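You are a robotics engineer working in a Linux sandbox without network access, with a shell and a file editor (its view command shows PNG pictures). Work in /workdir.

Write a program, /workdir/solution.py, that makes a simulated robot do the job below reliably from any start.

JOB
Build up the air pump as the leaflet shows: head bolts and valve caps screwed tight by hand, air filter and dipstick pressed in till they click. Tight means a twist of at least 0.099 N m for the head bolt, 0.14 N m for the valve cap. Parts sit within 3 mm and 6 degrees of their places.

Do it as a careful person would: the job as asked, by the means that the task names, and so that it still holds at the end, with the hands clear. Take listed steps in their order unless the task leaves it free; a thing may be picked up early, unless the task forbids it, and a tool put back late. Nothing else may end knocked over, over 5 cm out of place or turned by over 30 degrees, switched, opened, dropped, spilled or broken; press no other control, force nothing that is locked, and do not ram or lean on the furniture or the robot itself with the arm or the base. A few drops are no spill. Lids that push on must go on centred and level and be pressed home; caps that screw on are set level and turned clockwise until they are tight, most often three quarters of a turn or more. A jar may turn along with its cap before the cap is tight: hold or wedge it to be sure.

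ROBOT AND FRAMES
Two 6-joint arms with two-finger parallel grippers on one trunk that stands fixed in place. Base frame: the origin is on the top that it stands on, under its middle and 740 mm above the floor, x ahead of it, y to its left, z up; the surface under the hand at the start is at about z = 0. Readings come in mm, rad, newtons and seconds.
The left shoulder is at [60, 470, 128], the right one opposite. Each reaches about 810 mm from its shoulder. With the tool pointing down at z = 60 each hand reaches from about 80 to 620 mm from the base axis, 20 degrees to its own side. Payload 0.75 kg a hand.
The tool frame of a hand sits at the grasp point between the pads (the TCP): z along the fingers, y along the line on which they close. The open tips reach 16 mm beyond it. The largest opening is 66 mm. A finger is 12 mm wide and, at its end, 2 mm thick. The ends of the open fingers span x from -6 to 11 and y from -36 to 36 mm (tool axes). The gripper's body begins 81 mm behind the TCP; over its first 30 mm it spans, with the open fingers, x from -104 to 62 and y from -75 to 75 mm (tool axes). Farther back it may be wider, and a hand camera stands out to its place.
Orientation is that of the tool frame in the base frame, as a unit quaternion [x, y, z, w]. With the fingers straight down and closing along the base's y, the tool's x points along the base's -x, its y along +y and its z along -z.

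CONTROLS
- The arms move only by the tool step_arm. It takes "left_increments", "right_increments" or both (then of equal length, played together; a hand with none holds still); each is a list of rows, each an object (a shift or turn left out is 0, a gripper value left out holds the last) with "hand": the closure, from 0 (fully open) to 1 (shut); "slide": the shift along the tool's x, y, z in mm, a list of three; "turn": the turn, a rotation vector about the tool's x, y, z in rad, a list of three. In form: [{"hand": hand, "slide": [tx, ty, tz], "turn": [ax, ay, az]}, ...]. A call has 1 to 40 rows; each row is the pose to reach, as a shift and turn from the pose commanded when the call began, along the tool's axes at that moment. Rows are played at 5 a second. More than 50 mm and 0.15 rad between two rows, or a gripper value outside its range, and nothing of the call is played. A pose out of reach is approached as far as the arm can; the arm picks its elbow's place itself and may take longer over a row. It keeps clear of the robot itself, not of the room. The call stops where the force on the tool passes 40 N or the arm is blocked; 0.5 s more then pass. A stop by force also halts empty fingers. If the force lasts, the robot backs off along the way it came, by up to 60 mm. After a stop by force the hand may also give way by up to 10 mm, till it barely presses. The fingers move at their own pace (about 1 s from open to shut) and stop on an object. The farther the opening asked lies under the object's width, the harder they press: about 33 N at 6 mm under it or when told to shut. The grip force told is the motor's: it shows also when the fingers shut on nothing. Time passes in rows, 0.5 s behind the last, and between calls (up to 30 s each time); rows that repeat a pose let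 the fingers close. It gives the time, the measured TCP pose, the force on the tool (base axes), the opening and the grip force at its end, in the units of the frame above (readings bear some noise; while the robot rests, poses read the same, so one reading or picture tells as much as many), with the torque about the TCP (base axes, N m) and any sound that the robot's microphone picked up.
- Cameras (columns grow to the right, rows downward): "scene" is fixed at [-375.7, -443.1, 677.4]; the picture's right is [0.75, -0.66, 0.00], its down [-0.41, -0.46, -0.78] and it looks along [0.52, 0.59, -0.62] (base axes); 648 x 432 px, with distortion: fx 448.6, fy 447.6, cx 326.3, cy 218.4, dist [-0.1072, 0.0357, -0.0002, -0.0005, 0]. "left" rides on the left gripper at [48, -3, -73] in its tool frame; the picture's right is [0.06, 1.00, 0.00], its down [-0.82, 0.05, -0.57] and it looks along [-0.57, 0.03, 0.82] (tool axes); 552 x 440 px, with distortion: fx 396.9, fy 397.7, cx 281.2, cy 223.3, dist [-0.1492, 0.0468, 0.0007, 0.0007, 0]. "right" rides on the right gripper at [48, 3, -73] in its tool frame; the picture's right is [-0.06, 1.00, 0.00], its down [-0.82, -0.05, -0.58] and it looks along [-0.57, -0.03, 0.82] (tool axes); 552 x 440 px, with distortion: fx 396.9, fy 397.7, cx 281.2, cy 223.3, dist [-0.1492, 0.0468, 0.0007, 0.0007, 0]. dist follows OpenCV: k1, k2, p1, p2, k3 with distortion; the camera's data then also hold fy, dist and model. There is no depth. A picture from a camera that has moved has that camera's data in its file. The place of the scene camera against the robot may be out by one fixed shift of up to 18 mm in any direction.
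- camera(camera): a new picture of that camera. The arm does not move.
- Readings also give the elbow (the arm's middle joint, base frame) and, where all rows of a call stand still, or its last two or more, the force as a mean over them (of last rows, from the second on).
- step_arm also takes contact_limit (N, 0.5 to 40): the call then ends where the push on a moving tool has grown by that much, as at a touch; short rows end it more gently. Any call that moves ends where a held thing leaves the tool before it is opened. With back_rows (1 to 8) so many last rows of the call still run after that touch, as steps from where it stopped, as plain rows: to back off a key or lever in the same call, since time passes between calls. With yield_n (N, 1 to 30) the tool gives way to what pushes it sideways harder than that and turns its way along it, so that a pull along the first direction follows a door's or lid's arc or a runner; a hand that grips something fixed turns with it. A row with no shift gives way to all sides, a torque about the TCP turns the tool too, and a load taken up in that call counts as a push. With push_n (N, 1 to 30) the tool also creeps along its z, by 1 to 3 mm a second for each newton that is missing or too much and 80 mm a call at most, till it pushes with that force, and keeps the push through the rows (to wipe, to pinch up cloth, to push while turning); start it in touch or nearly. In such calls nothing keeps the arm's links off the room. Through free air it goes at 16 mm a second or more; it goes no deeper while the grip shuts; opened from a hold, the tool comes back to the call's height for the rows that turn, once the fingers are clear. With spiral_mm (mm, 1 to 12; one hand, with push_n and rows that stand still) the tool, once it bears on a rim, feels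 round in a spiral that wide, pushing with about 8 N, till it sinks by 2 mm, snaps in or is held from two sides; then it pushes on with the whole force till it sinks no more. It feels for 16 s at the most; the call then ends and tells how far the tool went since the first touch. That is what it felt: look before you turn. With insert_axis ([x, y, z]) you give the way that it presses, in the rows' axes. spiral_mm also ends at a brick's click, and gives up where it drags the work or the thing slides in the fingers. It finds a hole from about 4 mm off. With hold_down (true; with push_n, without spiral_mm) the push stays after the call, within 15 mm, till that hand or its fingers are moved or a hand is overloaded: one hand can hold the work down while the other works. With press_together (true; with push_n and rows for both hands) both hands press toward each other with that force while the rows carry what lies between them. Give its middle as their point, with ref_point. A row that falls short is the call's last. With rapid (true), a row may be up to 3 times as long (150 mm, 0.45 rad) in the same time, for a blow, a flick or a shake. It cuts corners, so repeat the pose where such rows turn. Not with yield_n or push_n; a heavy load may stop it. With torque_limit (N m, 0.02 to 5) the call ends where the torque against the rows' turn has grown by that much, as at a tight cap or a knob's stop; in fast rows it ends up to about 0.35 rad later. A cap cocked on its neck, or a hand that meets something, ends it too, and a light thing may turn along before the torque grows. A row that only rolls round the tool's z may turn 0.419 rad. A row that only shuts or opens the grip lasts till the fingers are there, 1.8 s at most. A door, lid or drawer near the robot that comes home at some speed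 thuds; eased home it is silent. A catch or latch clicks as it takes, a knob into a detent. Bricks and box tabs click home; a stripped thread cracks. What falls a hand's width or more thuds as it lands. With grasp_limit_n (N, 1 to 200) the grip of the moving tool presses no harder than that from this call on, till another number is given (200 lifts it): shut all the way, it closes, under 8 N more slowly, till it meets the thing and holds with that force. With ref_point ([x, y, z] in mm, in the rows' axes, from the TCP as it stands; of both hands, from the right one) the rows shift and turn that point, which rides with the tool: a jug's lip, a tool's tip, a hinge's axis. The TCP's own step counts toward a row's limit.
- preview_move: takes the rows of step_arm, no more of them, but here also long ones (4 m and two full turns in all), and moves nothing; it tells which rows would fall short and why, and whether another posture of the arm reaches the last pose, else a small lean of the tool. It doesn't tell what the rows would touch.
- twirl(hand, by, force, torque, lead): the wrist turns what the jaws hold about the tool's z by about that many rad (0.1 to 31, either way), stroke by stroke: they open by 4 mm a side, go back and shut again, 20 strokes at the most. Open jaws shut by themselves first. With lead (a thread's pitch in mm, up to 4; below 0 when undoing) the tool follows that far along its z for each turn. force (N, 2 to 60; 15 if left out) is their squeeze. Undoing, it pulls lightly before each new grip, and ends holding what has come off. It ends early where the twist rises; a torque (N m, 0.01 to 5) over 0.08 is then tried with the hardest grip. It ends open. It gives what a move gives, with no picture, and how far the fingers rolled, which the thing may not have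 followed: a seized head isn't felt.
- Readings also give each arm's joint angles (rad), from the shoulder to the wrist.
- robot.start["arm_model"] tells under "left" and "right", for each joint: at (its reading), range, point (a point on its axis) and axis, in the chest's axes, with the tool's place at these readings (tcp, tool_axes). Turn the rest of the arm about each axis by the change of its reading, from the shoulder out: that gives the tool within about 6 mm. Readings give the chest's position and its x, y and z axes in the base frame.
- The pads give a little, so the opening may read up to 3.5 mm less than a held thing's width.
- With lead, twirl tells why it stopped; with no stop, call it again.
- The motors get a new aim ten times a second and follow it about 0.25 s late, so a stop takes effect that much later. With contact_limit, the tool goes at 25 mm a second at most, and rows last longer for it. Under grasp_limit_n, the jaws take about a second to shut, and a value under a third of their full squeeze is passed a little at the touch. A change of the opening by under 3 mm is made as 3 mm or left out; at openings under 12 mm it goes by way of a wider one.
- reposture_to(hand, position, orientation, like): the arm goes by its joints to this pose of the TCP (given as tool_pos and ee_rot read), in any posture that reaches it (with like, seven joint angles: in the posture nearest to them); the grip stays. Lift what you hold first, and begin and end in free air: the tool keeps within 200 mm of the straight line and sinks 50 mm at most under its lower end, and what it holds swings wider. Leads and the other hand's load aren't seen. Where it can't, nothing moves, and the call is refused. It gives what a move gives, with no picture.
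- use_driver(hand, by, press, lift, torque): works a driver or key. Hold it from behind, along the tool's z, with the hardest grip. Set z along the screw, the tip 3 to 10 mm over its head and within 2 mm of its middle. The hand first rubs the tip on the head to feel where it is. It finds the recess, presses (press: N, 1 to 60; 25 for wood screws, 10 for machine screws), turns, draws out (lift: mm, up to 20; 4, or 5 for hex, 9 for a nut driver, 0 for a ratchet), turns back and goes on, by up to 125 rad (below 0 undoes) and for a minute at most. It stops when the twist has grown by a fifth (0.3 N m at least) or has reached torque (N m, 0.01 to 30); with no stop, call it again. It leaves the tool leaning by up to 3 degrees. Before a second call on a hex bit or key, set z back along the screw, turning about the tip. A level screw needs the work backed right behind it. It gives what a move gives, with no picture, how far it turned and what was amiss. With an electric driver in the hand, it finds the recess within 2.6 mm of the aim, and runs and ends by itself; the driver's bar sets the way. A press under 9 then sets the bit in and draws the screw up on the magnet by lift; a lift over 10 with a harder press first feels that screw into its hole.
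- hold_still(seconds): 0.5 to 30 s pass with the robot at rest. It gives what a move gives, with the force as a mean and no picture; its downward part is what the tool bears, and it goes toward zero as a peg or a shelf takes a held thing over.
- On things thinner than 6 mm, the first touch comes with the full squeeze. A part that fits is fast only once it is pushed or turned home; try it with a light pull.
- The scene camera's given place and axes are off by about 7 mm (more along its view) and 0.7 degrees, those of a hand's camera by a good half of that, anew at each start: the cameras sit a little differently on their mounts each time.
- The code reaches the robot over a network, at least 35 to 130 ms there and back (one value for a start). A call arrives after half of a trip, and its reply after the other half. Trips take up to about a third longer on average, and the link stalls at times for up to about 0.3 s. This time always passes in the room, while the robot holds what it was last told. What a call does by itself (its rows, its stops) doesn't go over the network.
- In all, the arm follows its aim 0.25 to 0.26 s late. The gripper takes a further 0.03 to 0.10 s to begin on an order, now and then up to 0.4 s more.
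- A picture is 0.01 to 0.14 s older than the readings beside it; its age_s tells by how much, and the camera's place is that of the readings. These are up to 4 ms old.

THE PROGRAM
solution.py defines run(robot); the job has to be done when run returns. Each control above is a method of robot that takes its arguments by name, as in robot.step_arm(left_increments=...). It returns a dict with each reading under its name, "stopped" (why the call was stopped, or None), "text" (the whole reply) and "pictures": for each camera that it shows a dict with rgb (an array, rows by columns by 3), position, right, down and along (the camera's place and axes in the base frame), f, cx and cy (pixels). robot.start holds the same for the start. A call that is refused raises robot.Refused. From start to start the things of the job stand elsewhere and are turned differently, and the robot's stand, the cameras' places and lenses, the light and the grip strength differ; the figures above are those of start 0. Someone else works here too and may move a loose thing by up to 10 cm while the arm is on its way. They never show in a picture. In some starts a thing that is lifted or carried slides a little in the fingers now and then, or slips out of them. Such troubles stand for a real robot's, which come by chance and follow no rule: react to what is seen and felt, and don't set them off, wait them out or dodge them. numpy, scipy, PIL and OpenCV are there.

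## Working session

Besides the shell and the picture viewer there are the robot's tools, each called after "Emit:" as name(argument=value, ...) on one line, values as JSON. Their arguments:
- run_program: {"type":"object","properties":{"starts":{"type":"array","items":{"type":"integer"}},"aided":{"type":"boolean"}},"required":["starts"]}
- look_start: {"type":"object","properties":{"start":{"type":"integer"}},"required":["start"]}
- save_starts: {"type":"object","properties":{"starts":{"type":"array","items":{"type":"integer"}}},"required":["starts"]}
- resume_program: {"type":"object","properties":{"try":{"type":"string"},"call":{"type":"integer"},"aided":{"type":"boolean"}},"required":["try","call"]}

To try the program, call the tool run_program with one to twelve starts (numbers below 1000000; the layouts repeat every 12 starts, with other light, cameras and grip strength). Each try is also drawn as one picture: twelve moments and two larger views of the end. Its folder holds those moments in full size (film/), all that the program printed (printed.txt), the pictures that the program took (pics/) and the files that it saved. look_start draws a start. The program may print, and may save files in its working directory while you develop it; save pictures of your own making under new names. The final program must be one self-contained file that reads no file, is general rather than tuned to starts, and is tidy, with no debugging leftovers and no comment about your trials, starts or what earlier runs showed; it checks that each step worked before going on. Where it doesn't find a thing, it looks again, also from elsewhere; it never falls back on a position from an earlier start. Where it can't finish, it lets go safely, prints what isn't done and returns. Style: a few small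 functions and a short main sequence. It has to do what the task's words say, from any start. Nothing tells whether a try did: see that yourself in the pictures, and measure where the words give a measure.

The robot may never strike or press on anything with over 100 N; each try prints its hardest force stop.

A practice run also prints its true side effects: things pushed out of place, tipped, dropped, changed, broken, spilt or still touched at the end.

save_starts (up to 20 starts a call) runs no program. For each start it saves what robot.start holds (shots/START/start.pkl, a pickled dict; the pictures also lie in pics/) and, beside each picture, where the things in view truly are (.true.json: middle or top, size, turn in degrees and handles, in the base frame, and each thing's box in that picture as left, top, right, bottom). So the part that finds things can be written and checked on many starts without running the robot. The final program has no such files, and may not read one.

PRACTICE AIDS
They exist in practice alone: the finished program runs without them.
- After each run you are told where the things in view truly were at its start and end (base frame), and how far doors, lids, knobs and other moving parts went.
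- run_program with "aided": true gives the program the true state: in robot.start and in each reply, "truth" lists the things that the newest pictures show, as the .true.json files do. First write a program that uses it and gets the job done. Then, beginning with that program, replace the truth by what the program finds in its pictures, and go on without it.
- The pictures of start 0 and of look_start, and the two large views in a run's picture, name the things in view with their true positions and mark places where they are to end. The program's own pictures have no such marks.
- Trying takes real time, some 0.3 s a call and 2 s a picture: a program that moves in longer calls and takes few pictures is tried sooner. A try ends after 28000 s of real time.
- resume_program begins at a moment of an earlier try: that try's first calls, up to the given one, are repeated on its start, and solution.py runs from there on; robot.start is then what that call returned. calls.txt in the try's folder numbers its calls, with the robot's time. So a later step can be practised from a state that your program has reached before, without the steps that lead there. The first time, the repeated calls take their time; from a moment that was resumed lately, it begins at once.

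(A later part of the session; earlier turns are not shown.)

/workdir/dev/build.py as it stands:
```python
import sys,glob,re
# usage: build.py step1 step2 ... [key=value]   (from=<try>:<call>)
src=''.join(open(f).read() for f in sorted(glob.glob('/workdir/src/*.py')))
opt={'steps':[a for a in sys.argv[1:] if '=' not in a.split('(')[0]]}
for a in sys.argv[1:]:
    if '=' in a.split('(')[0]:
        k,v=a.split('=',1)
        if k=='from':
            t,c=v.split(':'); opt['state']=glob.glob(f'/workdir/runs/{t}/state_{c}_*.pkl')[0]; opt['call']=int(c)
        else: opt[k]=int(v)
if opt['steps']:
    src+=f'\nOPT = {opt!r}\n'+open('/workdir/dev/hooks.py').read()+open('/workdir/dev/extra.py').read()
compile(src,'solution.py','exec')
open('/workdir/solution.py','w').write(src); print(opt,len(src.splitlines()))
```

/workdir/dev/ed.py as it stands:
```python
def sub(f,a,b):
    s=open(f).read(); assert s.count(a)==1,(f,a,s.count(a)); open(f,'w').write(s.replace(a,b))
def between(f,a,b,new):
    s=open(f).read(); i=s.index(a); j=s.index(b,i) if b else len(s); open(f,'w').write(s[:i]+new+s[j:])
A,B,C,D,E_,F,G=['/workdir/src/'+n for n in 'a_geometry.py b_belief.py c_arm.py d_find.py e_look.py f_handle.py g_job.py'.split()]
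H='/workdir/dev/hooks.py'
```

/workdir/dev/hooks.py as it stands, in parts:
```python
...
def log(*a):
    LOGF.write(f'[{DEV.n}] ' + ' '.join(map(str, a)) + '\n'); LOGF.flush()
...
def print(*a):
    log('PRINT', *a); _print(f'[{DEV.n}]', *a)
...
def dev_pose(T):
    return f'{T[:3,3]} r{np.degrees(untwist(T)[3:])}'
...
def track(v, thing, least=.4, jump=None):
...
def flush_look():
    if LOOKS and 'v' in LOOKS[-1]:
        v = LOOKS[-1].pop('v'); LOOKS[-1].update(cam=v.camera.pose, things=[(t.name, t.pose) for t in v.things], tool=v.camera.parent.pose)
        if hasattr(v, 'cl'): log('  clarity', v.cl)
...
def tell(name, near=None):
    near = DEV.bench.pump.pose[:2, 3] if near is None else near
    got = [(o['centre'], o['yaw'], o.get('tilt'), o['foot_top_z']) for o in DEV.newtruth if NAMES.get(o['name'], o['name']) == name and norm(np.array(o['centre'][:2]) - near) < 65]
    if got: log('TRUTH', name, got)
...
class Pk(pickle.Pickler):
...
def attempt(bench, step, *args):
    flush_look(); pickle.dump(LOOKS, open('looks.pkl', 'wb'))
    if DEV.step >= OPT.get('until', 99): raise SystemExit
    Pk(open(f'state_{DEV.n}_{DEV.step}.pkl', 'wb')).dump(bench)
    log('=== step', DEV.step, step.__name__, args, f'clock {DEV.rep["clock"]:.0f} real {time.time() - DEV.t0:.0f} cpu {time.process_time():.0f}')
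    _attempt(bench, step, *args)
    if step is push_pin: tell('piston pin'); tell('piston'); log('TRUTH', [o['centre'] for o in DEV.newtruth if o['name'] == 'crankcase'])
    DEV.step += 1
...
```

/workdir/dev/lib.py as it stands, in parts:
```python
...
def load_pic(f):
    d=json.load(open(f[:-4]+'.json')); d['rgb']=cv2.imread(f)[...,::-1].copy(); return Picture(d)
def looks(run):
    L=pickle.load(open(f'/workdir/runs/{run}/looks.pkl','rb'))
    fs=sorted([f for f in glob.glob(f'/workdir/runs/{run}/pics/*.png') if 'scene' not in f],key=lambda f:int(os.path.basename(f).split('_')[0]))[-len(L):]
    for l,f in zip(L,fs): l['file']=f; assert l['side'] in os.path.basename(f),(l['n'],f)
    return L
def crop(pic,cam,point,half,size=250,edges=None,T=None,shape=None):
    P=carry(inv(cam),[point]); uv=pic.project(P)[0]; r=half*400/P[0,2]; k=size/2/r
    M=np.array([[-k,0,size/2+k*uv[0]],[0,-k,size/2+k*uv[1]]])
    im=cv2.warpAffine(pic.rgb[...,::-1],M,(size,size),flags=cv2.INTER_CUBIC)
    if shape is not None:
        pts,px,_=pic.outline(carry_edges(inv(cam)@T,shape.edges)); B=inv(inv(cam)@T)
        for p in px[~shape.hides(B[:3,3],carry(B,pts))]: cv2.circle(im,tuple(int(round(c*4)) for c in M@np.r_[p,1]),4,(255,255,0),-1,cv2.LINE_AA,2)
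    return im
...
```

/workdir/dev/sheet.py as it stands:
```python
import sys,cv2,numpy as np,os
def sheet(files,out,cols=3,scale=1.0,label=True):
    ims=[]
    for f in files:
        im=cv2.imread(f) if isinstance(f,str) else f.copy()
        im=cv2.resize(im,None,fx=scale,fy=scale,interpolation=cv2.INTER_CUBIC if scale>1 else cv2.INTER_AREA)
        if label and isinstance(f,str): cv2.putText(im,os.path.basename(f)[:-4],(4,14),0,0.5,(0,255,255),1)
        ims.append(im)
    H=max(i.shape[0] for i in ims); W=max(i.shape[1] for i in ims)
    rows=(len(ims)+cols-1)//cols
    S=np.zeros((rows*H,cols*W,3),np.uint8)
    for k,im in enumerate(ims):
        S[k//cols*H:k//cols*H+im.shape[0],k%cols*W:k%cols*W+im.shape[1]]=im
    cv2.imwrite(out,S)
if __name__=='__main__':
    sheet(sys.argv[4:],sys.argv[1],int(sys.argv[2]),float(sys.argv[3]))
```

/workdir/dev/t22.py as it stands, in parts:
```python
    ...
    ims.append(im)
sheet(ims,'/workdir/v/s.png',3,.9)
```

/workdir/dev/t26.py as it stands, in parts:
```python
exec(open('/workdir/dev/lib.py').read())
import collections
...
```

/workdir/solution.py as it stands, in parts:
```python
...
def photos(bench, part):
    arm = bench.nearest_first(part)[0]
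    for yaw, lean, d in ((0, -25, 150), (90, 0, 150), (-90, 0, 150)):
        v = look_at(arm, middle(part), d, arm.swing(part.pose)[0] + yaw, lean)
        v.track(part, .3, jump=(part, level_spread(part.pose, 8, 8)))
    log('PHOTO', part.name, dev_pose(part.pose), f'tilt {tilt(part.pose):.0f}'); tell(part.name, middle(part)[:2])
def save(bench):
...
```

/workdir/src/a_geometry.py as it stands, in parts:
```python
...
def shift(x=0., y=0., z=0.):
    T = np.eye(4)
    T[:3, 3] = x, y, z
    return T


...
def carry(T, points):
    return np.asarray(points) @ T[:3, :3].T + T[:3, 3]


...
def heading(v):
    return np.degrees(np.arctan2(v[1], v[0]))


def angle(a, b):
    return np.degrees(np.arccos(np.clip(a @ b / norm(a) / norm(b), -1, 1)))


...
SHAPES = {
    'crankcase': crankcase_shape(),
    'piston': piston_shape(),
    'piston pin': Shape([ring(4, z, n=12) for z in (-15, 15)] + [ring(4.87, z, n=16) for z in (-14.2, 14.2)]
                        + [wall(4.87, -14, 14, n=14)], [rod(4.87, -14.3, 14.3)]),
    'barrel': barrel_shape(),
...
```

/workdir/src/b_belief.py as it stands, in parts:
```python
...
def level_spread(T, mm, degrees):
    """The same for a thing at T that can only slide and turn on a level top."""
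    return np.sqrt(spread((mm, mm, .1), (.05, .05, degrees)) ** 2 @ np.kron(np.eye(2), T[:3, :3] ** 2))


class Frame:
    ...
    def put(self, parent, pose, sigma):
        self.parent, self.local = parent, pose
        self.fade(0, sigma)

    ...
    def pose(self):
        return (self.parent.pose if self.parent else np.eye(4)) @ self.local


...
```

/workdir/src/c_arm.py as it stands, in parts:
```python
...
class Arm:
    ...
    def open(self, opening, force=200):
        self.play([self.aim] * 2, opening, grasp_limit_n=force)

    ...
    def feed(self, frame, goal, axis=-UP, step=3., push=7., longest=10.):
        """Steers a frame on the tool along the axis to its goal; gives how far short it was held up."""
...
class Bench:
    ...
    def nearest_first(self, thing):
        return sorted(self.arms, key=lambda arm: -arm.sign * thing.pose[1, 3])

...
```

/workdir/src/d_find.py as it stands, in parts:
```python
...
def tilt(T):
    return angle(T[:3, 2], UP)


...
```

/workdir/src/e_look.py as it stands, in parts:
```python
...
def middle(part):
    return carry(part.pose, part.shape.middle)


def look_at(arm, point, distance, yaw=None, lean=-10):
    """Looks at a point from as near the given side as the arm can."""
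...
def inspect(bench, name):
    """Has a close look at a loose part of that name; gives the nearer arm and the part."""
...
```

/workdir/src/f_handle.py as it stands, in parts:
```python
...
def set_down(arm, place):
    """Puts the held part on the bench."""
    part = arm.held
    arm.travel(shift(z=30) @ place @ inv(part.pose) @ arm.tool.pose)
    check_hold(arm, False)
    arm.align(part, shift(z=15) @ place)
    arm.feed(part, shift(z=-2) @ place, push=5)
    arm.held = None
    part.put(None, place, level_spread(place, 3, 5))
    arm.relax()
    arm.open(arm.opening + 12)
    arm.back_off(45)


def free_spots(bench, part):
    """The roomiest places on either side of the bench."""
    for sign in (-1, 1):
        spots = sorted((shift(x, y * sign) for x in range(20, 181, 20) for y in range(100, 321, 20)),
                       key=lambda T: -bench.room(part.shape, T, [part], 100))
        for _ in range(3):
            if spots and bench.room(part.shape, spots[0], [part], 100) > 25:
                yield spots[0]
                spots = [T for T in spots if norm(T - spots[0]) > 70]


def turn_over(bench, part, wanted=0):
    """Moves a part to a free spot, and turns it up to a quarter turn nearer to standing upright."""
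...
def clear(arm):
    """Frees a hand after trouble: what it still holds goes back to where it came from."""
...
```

```bash
cd /workdir; r=$(ls -td runs/* | head -1); echo $r; grep "PRINT\|PHOTO\|TRUTH\|CHOICE\|TEXT\|Error" $r/log.txt | cut -c1-200
```

```text
runs/035_start0
[142] CHOICE right ['13.0/-84/50', '15.0/-88/50', '15.0/42/40', '15.0/42/40', '15.0/42/40', '15.0/-136/35']
[184] PRINT cpu 10.699442945999998
[198] TEXT step_arm {} 
[198] PRINT flip valve the right hand was stopped on its way
[209] CHOICE right ['15.0/23/0', '15.0/23/0', '15.0/19/0', '15.0/19/0']
[241] TEXT step_arm {} stops so far: 1, the hardest at 43 N | stopped in row 3 (right hand): the force on the tool passed its limit at 43 N (the readings are from after the stop); the commanded pose i
[244] PRINT cpu 8.749046657000001
[258] CHOICE right ['12.9/-132/50', '15.0/-137/50', '15.0/77/40', '15.0/77/40', '15.0/77/40', '15.0/-101/35']
[298] PRINT cpu 9.880431767000005
[313] PHOTO valve cap [ 130.71 -302.48   14.94] r[  81.85  -81.31 -109.33] tilt 91
[313] TRUTH valve cap [([119.0, -296.0, 14.0], -120.0, 90, [-4.0, 32.0])]
[329] CHOICE right ['15.0/-99/1', '15.0/-99/1', '15.0/78/0', '15.0/78/0', '15.0/77/40', '15.0/-101/35']
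[364] PRINT cpu 8.555169026999991
[372] CHOICE right ['10.1/76/47', '15.0/69/47', '9.6/-21/50', '15.0/-21/50']
[379] PRINT flip valve cap the valve cap is not where it was
[394] CHOICE left ['15.0/-116/40', '15.0/-113/40', '15.0/37/50', '15.0/37/50', '15.0/-143/40', '15.0/36/35']
[439] PRINT cpu 11.133852906000001
[455] PHOTO piston [ 22.97 102.87  11.75] r[-81.04  81.52 109.19] tilt 91
[455] TRUTH piston [([18.0, 121.0, 18.0], 29.0, 90, [-7.0, 43.0])]
[459] CHOICE left ['1.9/37/51', '15.0/39/51', '2.5/15/40', '15.0/15/40']
[499] PRINT cpu 11.439865658000002
[517] CHOICE left ['4.0/14/0', '15.0/14/0', '15.0/0/0', '15.0/0/0']
[552] PRINT cpu 11.01282957699999
[560] CHOICE left ['15.0/-2/0', '15.0/-2/0', '15.0/0/0', '15.0/0/0']
[597] PRINT cpu 11.129463436999998
[615] PHOTO piston [ 59.99 179.38  -0.66] r[ -0.00  -0.00 117.84] tilt 0
[615] TRUTH piston [([60.0, 180.0, 17.0], 30.0, 0, [0.0, 34.0])]
[621] CHOICE left ['10.8/-61/40', '15.0/-58/40', '15.0/37/50', '15.0/37/50', '15.0/-143/40', '15.0/36/35']
[666] PRINT cpu 11.877750175000017
[682] PHOTO piston [ 27.43 103.37  18.02] r[  29.89 -110.17 -110.19] tilt 90
[682] TRUTH piston [([19.0, 119.0, 18.0], 120.0, 89, [0.0, 36.0])]
[686] CHOICE left ['15.0/-143/40', '15.0/-141/40', '15.0/37/50', '15.0/37/50']
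[727] PRINT cpu 13.117080946000016
[742] PHOTO piston [ 16.47 114.09  -0.66] r[ 0.00 -0.01 29.60] tilt 0
[742] TRUTH piston [([16.0, 114.0, 17.0], -60.0, 0, [0.0, 34.0])]
[766] CHOICE right ['15.0/33/50', '4.2/35/50', '8.3/47/40', '15.0/47/40', '8.3/47/40', '15.0/-132/35']
[792] TEXT step_arm {} stops so far: 2, the hardest at 47 N | stopped in row 3 (right hand): the force on the tool passed its limit at 47 N (the readings are from after the stop); the commanded pose i
[794] TEXT step_arm {} stops so far: 3, the hardest at 47 N | stopped in row 3 (right hand): the force on the tool passed its limit at 43 N (the readings are from after the stop); the commanded pose i
[796] TEXT step_arm {} stops so far: 4, the hardest at 47 N | stopped in row 2 (right hand): the force on the tool passed its limit at 43 N (the readings are from after the stop); the commanded pose i
[797] TEXT step_arm {} stops so far: 5, the hardest at 47 N | stopped in row 3 (right hand): the force on the tool passed its limit at 40 N (the readings are from after the stop); the commanded pose i
[800] PRINT cpu 10.870714674999988
[817] PHOTO valve spring [ 131.74 -306.37   16.03] r[-74.66 -44.53   1.37] tilt 87
[817] TRUTH valve spring [([119.0, -298.0, 35.0], -157.0, 92, [26.0, 44.0])]
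[823] CHOICE right ['15.0/51/37', '15.0/47/37', '12.3/-21/50', '15.0/-21/50']
[843] TEXT step_arm {} stops so far: 6, the hardest at 47 N | stopped in row 1 (right hand): the force on the tool passed its limit at 42 N (the readings are from after the stop); the commanded pose i
[851] TEXT step_arm {} stops so far: 7, the hardest at 47 N | stopped in row 1 (right hand): the force on the tool passed its limit at 44 N (the readings are from after the stop); the commanded pose i
[863] TEXT step_arm {} stops so far: 8, the hardest at 47 N | stopped in row 1 (right hand): the force on the tool passed its limit at 42 N (the readings are from after the stop); the commanded pose i
[865] PRINT flip valve spring the fingers missed the valve spring
```

```bash
cd /workdir; r=runs/035_start0; awk -F'[][]' '$2>=160 && $2<=198' $r/log.txt | grep -v "track loose\|track on\|preview" | cut -c1-190; echo; awk -F'[][]' '$2>=228 && $2<=244' $r/log.txt | grep -v "track loose\|track on\|preview" | cut -c1-190;  echo; awk -F'[][]' '$2>=360 && $2<=379' $r/log.txt | grep -v "track on\|preview" | cut -c1-190; sed -n 198p $r/calls.txt
```

```text
[160] r 3 valve [ -51.12 -190.20   22.71] z [ 0.20 -0.36] yaw 0 lag [-0.00 -0.40  1.26] F [-1.00  1.00 -2.00] M 0.01 w 13.9 12.8
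[161] r 3 valve [ -51.11 -191.30   25.79] z [0.11 0.15] yaw 1 lag [-0.00  0.31  2.16] F [ 0.00 -1.00 -3.00] M 0.02 w 13.9 12.7
[162] r 3 valve [ -50.36 -191.25   29.46] z [-0.03 -0.04] yaw 0 lag [-0.70  0.31  2.46] F [-0.00  0.00 -4.00] M 0.04 w 13.9 12.2
[163] r 1 valve [ -50.28 -191.42   30.75] z [-0.02 -0.13] yaw -0 lag [-1.02  0.51  1.87] F [ 0.00  0.00 -4.00] M 0.01 w 13.9 12.5
[166] r 22 valve [ -79.01 -232.85   92.38] z [17.10 12.17] yaw 36 lag [ 0.38  0.52 -1.98] F [-1.00  4.00  1.00] M 0.04 w 13.9 12.5
[167] r 22 valve [-120.55 -345.65   98.77] z [-30.50  45.83] yaw 124 lag [-1.08  0.25 -1.16] F [ 0.00 -2.00 -1.00] M -0.02 w 13.9 11.9
[168] r 19 valve [-128.61 -370.34   40.54] z [-49.42  29.00] yaw 150 lag [-0.90 -1.03 -3.12] F [-0.00  1.00  2.00] M -0.01 w 13.9 12.9
[169]   track held valve 0.63 moved [-0.12  0.39 -0.03] at [ 8.59 -0.27 17.33] r[   0.21 -129.46   -0.53]
[170] r 5 valve [-129.75 -369.57   26.98] z [-49.67  28.56] yaw 150 lag [ 0.72 -1.76  0.97] F [-1.00  1.00  3.00] M -0.00 w 13.9 13.1
[171] r 2 valve [-128.89 -371.19   23.72] z [-49.70  28.52] yaw 150 lag [ 0.13 -1.45  1.17] F [0.00 1.00 2.00] M 0.02 w 13.9 12.2
[172] r 1 valve [-129.01 -371.27   23.20] z [-49.69  28.53] yaw 150 lag [-0.12 -1.47  0.88] F [-1.00  1.00 -0.00] M 0.00 w 13.9 11.8
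[173] r 1 valve [-129.58 -371.25   22.36] z [-49.64  28.62] yaw 150 lag [ 0.11 -1.52  1.23] F [-1.00  2.00  1.00] M -0.02 w 13.9 12.3
[174] r 3 valve [-130.35 -371.05   16.24] z [-49.51  28.85] yaw 150 lag [ 0.71 -0.18 -0.65] F [-1.00  1.00  3.00] M 0.01 w 13.9 12.5
[175] r 3 valve [-130.29 -371.45   12.03] z [-49.43  28.97] yaw 149 lag [ 0.97  0.15 -0.78] F [-1.00  1.00  2.00] M 0.02 w 13.9 12.2
[176] r 3 valve [-129.62 -372.57    8.89] z [-49.44  28.96] yaw 149 lag [ 0.67  1.14 -0.53] F [-0.00  0.00  2.00] M -0.02 w 13.9 12.3
[177] r 3 valve [-129.80 -372.69    7.21] z [-49.41  29.02] yaw 149 lag [ 0.86  1.75 -1.80] F [-2.00 -1.00 11.00] M -0.01 w 13.9 12.5
[178] r 2 valve [-129.26 -371.90    6.62] z [-49.38  29.07] yaw 149 lag [ 0.40  1.52 -3.06] F [-2.00 -1.00 13.00] M -0.01 w 13.7 12.2
[179] r 2 valve [-129.21 -371.86    6.50] z [-49.47  28.92] yaw 149 lag [ 0.40  1.62 -4.22] F [-4.00 -2.00 23.00] M -0.06 w 13.7 12.2
[180] r 2 valve [-129.19 -371.88    6.54] z [-49.50  28.85] yaw 150 lag [ 0.41  1.73 -5.38] F [-4.00 -2.00 28.00] M -0.06 w 13.7 12.1
[181] r 1 valve [-129.29 -371.98    6.64] z [-49.50  28.85] yaw 150 lag [ 0.10  0.10 -0.10] F [ 2.00 -2.00  2.00] M -0.05 w 13.7 12.3
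[182] r 1 tcp [-144.87 -363.09   14.52] z [ 31.59 -18.82] yaw 150 lag [ 0.20 -0.10 -0.10] F [ 1.00 -1.00 -1.00] M -0.02 w 13.7 12.2
[183] r 2 tcp [-145.48 -362.66   14.63] z [ 31.48 -18.83] yaw 149 lag [ 0.80 -0.50 -0.20] F [ 1.00 -2.00 -0.00] M -0.01 w 25.6 0.0
[184] r 8 tcp [-144.52 -363.79   58.09] z [ 31.55 -19.00] yaw 150 lag [-0.20  0.60  1.20] F [-0.00 -0.00 -3.00] M 0.05 w 25.6 0.1
[184] PRINT cpu 10.699442945999998
[187] r 15 tcp [-141.64 -352.88   71.79] z [  5.27 -23.49] yaw 103 lag [ 0.95  0.24 -0.58] F [-2.00  4.00 -0.00] M -0.00 w 65.7 0.1
[197] r 22 tcp [-131.67 -356.50   72.49] z [8.28 1.59] yaw -170 lag [-0.53 -2.33 -0.64] F [-2.00  3.00  1.00] M 0.04 w 65.7 0.1
[198] TEXT step_arm {} 
[198] r 14 tcp [-131.43 -357.08   72.27] z [7.36 1.86] yaw -167 lag [0.00 0.00 0.00] F [-2.00  3.00  0.00] M 0.02 w 65.7 0.0
[198] PRINT flip valve the right hand was stopped on its way

[228] r 2 valve cap [ 89.32 -82.32  29.09] z [-0.02 -0.29] yaw 90 lag [-0.48  0.08  2.13] F [ 1.00  2.00 -4.00] M -0.00 w 27.6 12.3
[229] r 1 valve cap [ 88.69 -82.58  30.89] z [ 0.24 -0.05] yaw 90 lag [0.02 0.28 1.40] F [-0.00 -0.00 -4.00] M 0.02 w 27.6 12.6
[231] r 22 valve cap [ -36.64 -348.31  141.90] z [-0.40 -0.90] yaw 90 lag [ 0.88 -0.02 -0.61] F [ 2.00  2.00 -0.00] M -0.01 w 27.6 12.7
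[232] r 7 valve cap [ -35.75 -347.12   29.70] z [-0.51 -1.07] yaw 90 lag [ 0.01 -1.15 -1.70] F [ 0.00 -0.00  2.00] M -0.01 w 27.6 12.7
[233]   track held valve cap 0.62 moved [0.25 1.23 0.52] at [ 1.92 -0.23 18.22] r[-127.07  127.16    0.26]
[234] r 4 valve cap [ -34.96 -346.33   18.18] z [-0.45 -0.17] yaw 90 lag [-0.38 -1.81 -0.33] F [-0.00  0.00  1.00] M 0.01 w 27.6 12.3
[235] r 2 valve cap [ -35.15 -347.15   14.40] z [-0.33 -0.33] yaw 90 lag [-0.49 -2.38 -0.19] F [-1.00  0.00  2.00] M -0.03 w 27.6 12.0
[236] r 1 valve cap [ -35.68 -348.30   13.21] z [-0.02 -0.34] yaw 90 lag [-0.30 -2.04  0.00] F [1.00 1.00 2.00] M 0.02 w 27.6 12.7
[237] r 3 valve cap [ -35.29 -347.68    6.96] z [0.18 0.23] yaw 90 lag [-0.30 -0.76 -0.71] F [0.00 0.00 1.00] M 0.03 w 27.6 12.6
[238] r 3 valve cap [ -35.68 -348.69    2.64] z [0.15 0.25] yaw 90 lag [ 0.08 -0.12 -0.80] F [0.00 1.00 1.00] M 0.00 w 27.6 12.3
[239] r 3 valve cap [ -35.23 -348.63    0.04] z [0.04 0.01] yaw 90 lag [-0.24 -0.15 -1.20] F [-0.00 -1.00  9.00] M -0.04 w 27.6 12.0
[240] r 3 valve cap [ -35.16 -348.33   -1.76] z [-0.05 -0.06] yaw 90 lag [-0.39 -0.46 -2.40] F [-2.00 -6.00 25.00] M -0.08 w 27.6 13.0
[241] TEXT step_arm {} stops so far: 1, the hardest at 43 N | stopped in row 3 (right hand): the force on the tool passed its limit at 43 N (the readings are from after the stop); the comman
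[241] r 3 valve cap [ -35.25 -348.26   -1.77] z [-0.20 -0.05] yaw 90 lag [0.00 0.00 0.00] F [-1.00 -2.00  3.00] M -0.01 w 27.6 12.2
[242] r 1 tcp [ -35.33 -346.33   16.45] z [-0.07  0.01] yaw 90 lag [-0.10  0.00  0.00] F [-1.00  0.00 -0.00] M -0.02 w 27.6 12.5
[243] r 2 tcp [ -35.93 -346.21   16.66] z [-0.23  0.01] yaw 90 lag [ 0.50 -0.10 -0.20] F [-1.00  2.00  2.00] M -0.00 w 39.3 0.1
[244] r 8 tcp [ -36.69 -347.95   59.83] z [-0.37 -0.02] yaw 90 lag [0.10 1.70 1.80] F [ 0.00  1.00 -3.00] M 0.03 w 39.5 0.0
[244] PRINT cpu 8.749046657000001

[360] r 2 valve cap [ -44.78 -341.83   13.58] z [ 49.43 -28.99] yaw 150 lag [-1.07 -0.98 -2.56] F [-1.00 -1.00 12.00] M -0.01 w 28.5 12.1
[361] r 1 valve cap [ -44.86 -342.13   13.07] z [ 49.43 -28.99] yaw 150 lag [-1.17 -1.00 -2.64] F [-1.00 -2.00 10.00] M 0.02 w 28.3 11.6
[362] r 1 tcp [ -39.20 -345.80   20.65] z [-0.67  0.33] yaw 149 lag [0.20 0.20 0.00] F [ 0.00 -1.00 -4.00] M -0.00 w 28.3 11.4
[363] r 2 tcp [ -39.02 -345.79   21.14] z [-0.71  0.22] yaw 150 lag [ 0.00  0.20 -0.50] F [-0.00 -1.00 -3.00] M 0.03 w 40.5 0.1
[364] r 8 tcp [ -39.55 -346.31   64.96] z [-0.91  0.19] yaw 150 lag [-0.50  0.70  0.80] F [-0.00 -0.00 -3.00] M 0.03 w 40.5 0.0
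[364] PRINT cpu 8.555169026999991
[367] r 22 tcp [ -41.26 -357.01  119.62] z [-3.51 -9.19] yaw 71 lag [-0.49  0.03  0.15] F [ 0.00 -1.00 -2.00] M 0.04 w 65.9 0.1
[368]   track loose valve cap 0.56 moved [-0.68 -1.58 -1.76] at [ 109.84 -295.93   13.27] r[59.64 58.70 23.88]
[372] CHOICE right ['10.1/76/47', '15.0/69/47', '9.6/-21/50', '15.0/-21/50']
[374] r 22 tcp [ -60.68 -333.73   70.66] z [ 31.36 -24.54] yaw 142 lag [-0.73 -2.04 -2.24] F [0.00 2.00 3.00] M -0.03 w 65.9 0.1
[375] r 5 tcp [ -61.53 -331.86   66.10] z [ 35.68 -21.90] yaw 148 lag [-1.66 -1.91 -2.27] F [-0.00  1.00  2.00] M 0.03 w 65.9 0.0
[376]   track loose valve cap 0.50 moved [ 0.33 -0.90  0.10] at [ 110.17 -296.76   13.39] r[60.09 60.26 24.38]
[378] r 3 tcp [ -45.62 -343.33   43.97] z [ 35.73 -20.38] yaw 151 lag [ 1.72 -2.72 -0.49] F [-1.00  1.00  1.00] M -0.02 w 65.9 0.0
[379]   track loose valve cap 0.40 moved [0.00 0.00 0.00] at [ 110.17 -296.76   13.39] r[60.09 60.26 24.38]
[379] PRINT flip valve cap the valve cap is not where it was
198 249.4 s step_arm
```

```bash
cd /workdir; cat > dev/zz.py <<'E'
exec(open('/workdir/dev/lib.py').read())
# zz.py cols  run:name:half:call,call,...  ...
ims=[]
for a in sys.argv[2:]:
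    run,name,half,calls=a.split(':'); L=looks(run)
    for c in calls.split(','):
        lo,_,hi=c.partition('-')
        for l in L:
            if int(lo)<=l['n']<=int(hi or lo) and any(n==name for n,_ in l['things']):
                cam=l['cam']; T=min([T for n,T in l['things'] if n==name],key=lambda T:angle(T[:3,3]-cam[:3,3],cam[:3,2]-.2*cam[:3,1]))
                pic=load_pic(l['file']); g=float(os.environ.get('G',1)); pic.rgb=(255*(pic.rgb/255)**g).astype(np.uint8)
                im=crop(pic,cam,carry(T,SHAPES[name].middle),float(half),int(os.environ.get('S',240)),T=T,shape=None if os.environ.get('RAW') else SHAPES[name]); cv2.putText(im,str(l['n']),(3,14),0,.5,(0,255,255)); ims.append(im)
sheet(ims,'/workdir/v/s.png',int(sys.argv[1]))
E
python3 dev/zz.py 6 '035_start0:valve cap:28:300-313,368,376,379' '035_start0:piston:34:440-455,668-682' '035_start0:valve:16:150-169'
```

```text
(no output)
```

View /workdir/v/s.png

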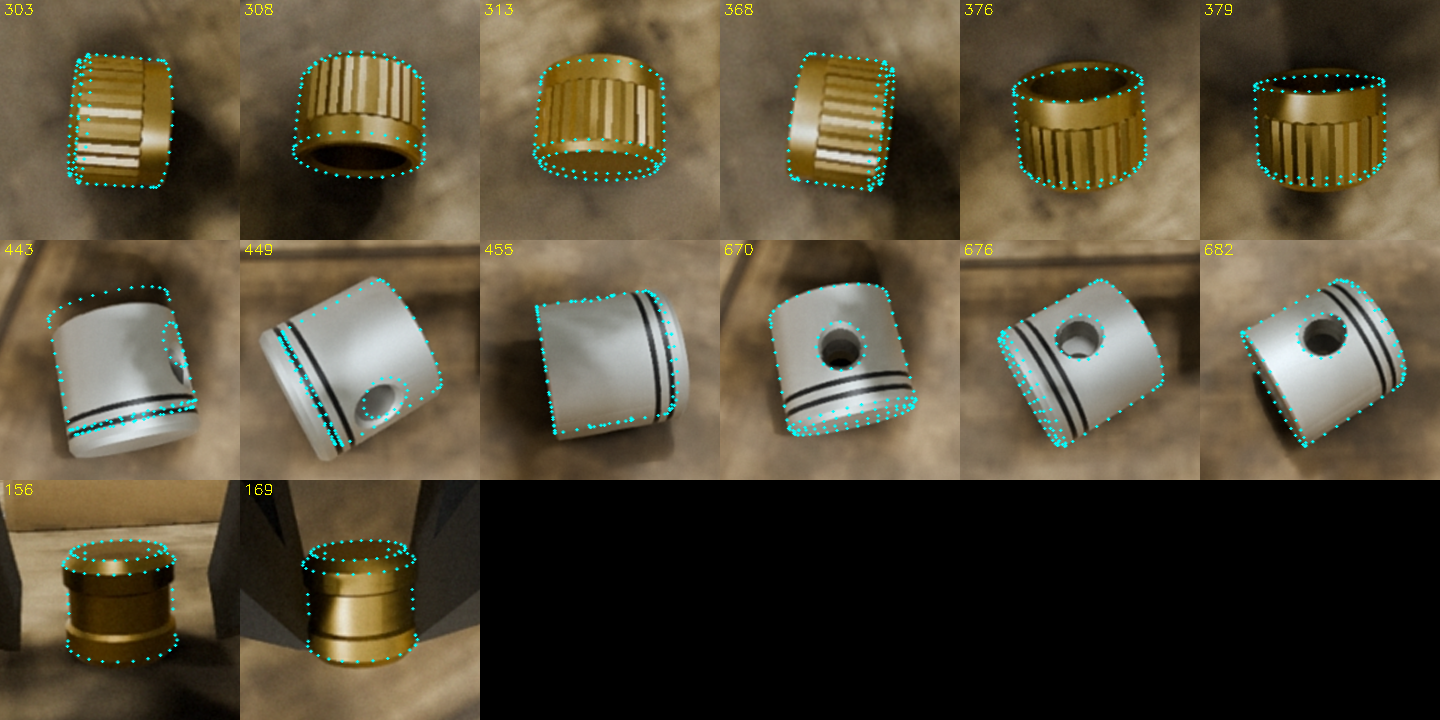

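```bash
cd /workdir; cat > /tmp/e4.py <<'E'
exec(open('/workdir/dev/ed.py').read())
sub(F,"    arm.feed(part, shift(z=-2) @ place, push=5)","    arm.feed(part, shift(z=-.3) @ place, push=3)")
sub(F,"for x in range(20, 181, 20) for y in range(100, 321, 20)),","for x in range(20, 201, 20) for y in range(100, 301, 20)\n                        if np.hypot(x, y) > 140 and np.hypot(x - 60, y - 470) > 210),")
E
python3 /tmp/e4.py; cat > dev/extra.py <<'E'

def photos(bench, part):
    arm = bench.nearest_first(part)[0]
    h = heading(part.pose[:3, 2]) if 20 < tilt(part.pose) < 160 else 0
    for yaw, lean, d in ((h + 90, -25, 150), (h, 15, 140), (h + 180, 15, 140)):
        v = look_at(arm, middle(part), d + part.shape.radius, yaw, lean)
        v.track(part, .3)
    log('PHOTO', part.name, dev_pose(part.pose), f'tilt {tilt(part.pose):.0f}'); tell(part.name, middle(part)[:2])
def save(bench):
    flush_look(); Pk(open(f'state_{DEV.n}_{DEV.step}.pkl', 'wb')).dump(bench); log('SAVED')
def flip(bench, name, tilts=(90, 180, 90, 0)):
    global lose
    arm, part = inspect(bench, name)
    keep, lose = lose, lambda *a: log('PRINT would lose')
    for t in tilts:
        for k in range(4):
            try:
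                turn_over(bench, part, t)
            except (Trouble, DEV.Refused) as e:
                print('flip', name, e)
                for arm in bench.arms: clear(arm)
                if part not in bench.things: lose = keep; return
            part.put(None, part.pose, level_spread(part.pose, 1.5, 3))
            if abs(tilt(part.pose) - t) < 20: break
        photos(bench, part); save(bench)
    lose = keep
E
python3 dev/build.py from=030_start0:70 "find_parts(bench)" "flip(bench,'valve',(90,180))" "flip(bench,'valve cap',(90,180))" "flip(bench,'piston',(90,180))" "flip(bench,'valve spring',(90,))" "flip(bench,'barrel',(90,180))" "flip(bench,'head',(90,180))"
```

```text
{'steps': ['find_parts(bench)', "flip(bench,'valve',(90,180))", "flip(bench,'valve cap',(90,180))", "flip(bench,'piston',(90,180))", "flip(bench,'valve spring',(90,))", "flip(bench,'barrel',(90,180))", "flip(bench,'head',(90,180))"], 'state': '/workdir/runs/030_start0/state_70_0.pkl', 'call': 70} 1743
```

Emit:
resume_program(try="030_start0", call=70, aided=true)

```text
start 0: the program ran to its end; ended at 1619 s after 1139 calls; force stops 0; side effects: none; picture: runs/036_start0/film.png
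truly, at the start (base frame, mm): piston middle [0.0, 104.0, 17.0], turned -96.0 degrees; piston pin middle [25.0, -100.0, 21.0], turned 1.0 degrees; cylinder barrel middle [24.0, 270.0, 28.0], turned -77.0 degrees; cylinder head middle [148.0, 226.0, 14.0], turned -98.0 degrees; brass valve middle [27.0, -173.0, 7.0], turned -67.0 degrees; valve spring middle [75.0, -56.0, 8.0], turned -68.0 degrees; brass valve middle [103.0, -141.0, 7.0], turned -115.0 degrees; valve spring middle [48.0, -248.0, 8.0], turned -115.0 degrees; head bolt middle [210.0, -131.0, 57.0], turned -90.0 degrees; head bolt middle [210.0, -167.0, 57.0], turned -90.0 degrees; head bolt middle [210.0, -203.0, 57.0], turned -90.0 degrees; head bolt middle [210.0, -239.0, 57.0], turned -90.0 degrees; valve cap middle [244.0, -33.0, 11.0], turned -55.0 degrees; valve cap middle [120.0, -198.0, 11.0], turned -68.0 degrees; air filter middle [220.0, 336.0, 50.0], turned -90.0 degrees; dipstick middle [220.0, 274.0, 26.0], turned -90.0 degrees
truly, at the end (base frame, mm): piston middle [21.0, 141.0, 17.0], turned -29.0 degrees; piston pin middle [25.0, -100.0, 21.0], turned 1.0 degrees; cylinder barrel middle [20.0, 263.0, 28.0], turned 150.0 degrees; cylinder head middle [124.0, 328.0, 14.0], turned -115.0 degrees; brass valve middle [27.0, -173.0, 7.0], turned -67.0 degrees; valve spring middle [19.0, -219.0, 7.0], turned 150.0 degrees; brass valve middle [198.0, -298.0, 7.0], turned -105.0 degrees; valve spring middle [21.0, -318.0, 8.0], turned -119.0 degrees; head bolt middle [210.0, -131.0, 57.0], turned -90.0 degrees; head bolt middle [210.0, -167.0, 57.0], turned -90.0 degrees; head bolt middle [210.0, -203.0, 57.0], turned -90.0 degrees; head bolt middle [210.0, -239.0, 57.0], turned -90.0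 degrees; valve cap middle [122.0, -119.0, 11.0], turned 11.0 degrees; valve cap middle [120.0, -198.0, 11.0], turned -68.0 degrees; air filter middle [220.0, 336.0, 50.0], turned -94.0 degrees; dipstick middle [220.0, 274.0, 26.0], turned -90.0 degrees
[1076] flip head the fingers missed the head
[1114] flip head the fingers missed the head
[1150] flip head the fingers missed the head
[1188] flip head the fingers missed the head
```

```bash
cd /workdir; r=$(ls -td runs/* | head -1); echo $r; grep "PRINT\|PHOTO\|TRUTH\|CHOICE\|TEXT\|Error" $r/log.txt | cut -c1-200
```

```text
runs/036_start0
[138] CHOICE right ['14.5/96/40', '15.0/92/40', '15.0/71/50', '15.0/71/50', '15.0/-108/40', '15.0/71/35']
[203] PHOTO valve [ 196.83 -293.46    7.49] r[ 46.86  80.87 -46.86] tilt 90
[203] TRUTH valve [([198.0, -298.0, 8.0], -150.0, 90, [-2.0, 18.0])]
[215] CHOICE right ['13.0/-110/0', '15.0/-110/0', '11.8/69/0', '12.7/69/0', '15.0/-108/40', '15.0/71/35']
[262] CHOICE right ['15.0/71/50', '15.0/77/50', '15.0/-78/40', '15.0/-78/40']
[318] PHOTO valve [ 199.59 -299.92   14.00] r[ 46.59 173.87  -0.00] tilt 180
[318] TRUTH valve [([198.0, -298.0, 7.0], -105.0, 180, [0.0, 14.0])]
[328] CHOICE right ['15.0/23/0', '15.0/23/0', '15.0/39/0', '15.0/39/0']
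[374] CHOICE right ['9.8/98/40', '9.9/95/40', '11.3/-21/50', '15.0/-21/50', '10.6/159/40', '15.0/-20/35']
[436] PHOTO valve cap [ 124.74 -110.19   14.29] r[ 94.12  25.80 -68.92] tilt 90
[436] TRUTH valve cap [([119.0, -118.0, 14.0], 151.0, 90, [-4.0, 32.0])]
[442] CHOICE right ['8.4/160/0', '15.0/160/0', '13.7/-39/0', '15.0/-39/0', '15.0/139/40', '15.0/-39/35']
[488] CHOICE right ['15.0/-40/50', '15.0/-44/50', '9.9/98/40', '15.0/98/40']
[544] PHOTO valve cap [ 121.26 -120.78   22.01] r[173.86 -46.62  -0.00] tilt 180
[544] TRUTH valve cap [([122.0, -119.0, 11.0], 11.0, 180, [0.0, 22.0])]
[557] CHOICE left ['15.0/-25/50', '15.0/-27/50', '12.2/-143/40', '15.0/-143/40', '12.2/-143/40', '15.0/37/35']
[611] PHOTO piston [ 27.60 125.94  18.34] r[  -0.07 -105.07  -90.60] tilt 90
[611] TRUTH piston [([20.0, 142.0, 18.0], -150.0, 90, [-6.0, 42.0])]
[617] CHOICE left ['15.0/37/0', '15.0/37/0', '15.0/-83/0', '15.0/-83/0', '15.0/-82/40', '15.0/97/35']
[655] CHOICE left ['15.0/-82/40', '15.0/-79/40', '15.0/97/50', '15.0/97/50']
[717] PHOTO piston [ 20.33 140.36  34.00] r[-90.73 155.46  -0.00] tilt 180
[717] TRUTH piston [([21.0, 141.0, 17.0], -29.0, 180, [0.0, 34.0])]
[744] CHOICE right ['3.8/33/50', '3.8/34/50', '5.6/-38/40', '15.0/-38/40', '5.6/-38/40', '10.5/142/35']
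[803] PHOTO valve spring [  15.17 -226.78    6.67] r[-91.57   0.10 -47.39] tilt 88
[803] TRUTH valve spring [([19.0, -219.0, 7.0], 150.0, 90, [-2.0, 17.0])]
[818] CHOICE left ['15.0/-65/40', '15.0/-60/40', '15.0/71/50', '15.0/71/50', '15.0/-108/40', '15.0/71/35']
[877] PHOTO barrel [ 40.40 247.80  28.90] r[-110.33   29.68  110.33] tilt 90
[877] TRUTH barrel [([17.0, 263.0, 29.0], 60.0, 90, [0.0, 58.0])]
[881] CHOICE left ['14.6/-109/50', '15.0/-114/50', '15.0/-19/40', '15.0/-19/40']
[940] PHOTO barrel [ 19.43 261.60  56.00] r[156.00  89.79  -0.00] tilt 180
[940] TRUTH barrel [([20.0, 263.0, 28.0], 150.0, 180, [0.0, 56.0])]
[949] CHOICE left ['15.0/-27/0', '15.0/-27/0', '15.0/40/0', '15.0/40/0']
[994] CHOICE left ['2.4/42/50', '5.3/45/50', '15.0/40/40', '15.0/40/40', '15.0/40/40', '15.0/-139/35']
[1046] PHOTO head [127.88 247.00  61.40] r[80.93 46.72 46.72] tilt 90
[1050] CHOICE left ['9.1/42/50', '15.0/46/50', '13.4/-48/40', '15.0/-48/40']
[1055] PRINT would lose
[1058] PRINT would lose
[1076] PRINT flip head the fingers missed the head
[1083] CHOICE left ['15.0/-137/40', '15.0/-134/40', '9.2/132/50', '15.0/132/50']
[1092] PRINT would lose
[1095] PRINT would lose
[1114] PRINT flip head the fingers missed the head
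[1121] CHOICE left ['9.1/42/50', '15.0/46/50', '13.4/-48/40', '15.0/-48/40']
[1128] PRINT would lose
[1131] PRINT would lose
[1150] PRINT flip head the fingers missed the head
[1157] CHOICE left ['15.0/-137/40', '15.0/-134/40', '9.2/132/50', '15.0/132/50']
[1166] PRINT would lose
[1169] PRINT would lose
[1188] PRINT flip head the fingers missed the head
[1209] PHOTO head [127.88 247.00  61.40] r[80.93 46.72 46.72] tilt 90
```

```bash
cd /workdir; RAW=1 G=.7 python3 dev/zz.py 6 '036_start0:valve:15:185-203,300-318' '036_start0:valve cap:26:420-436,527-544' '036_start0:piston:32:595-611,700-717' '036_start0:valve spring:15:788-803' '036_start0:head:90:1030-1046' '036_start0:barrel:55:860-877,923-940'
```

```text
(no output)
```

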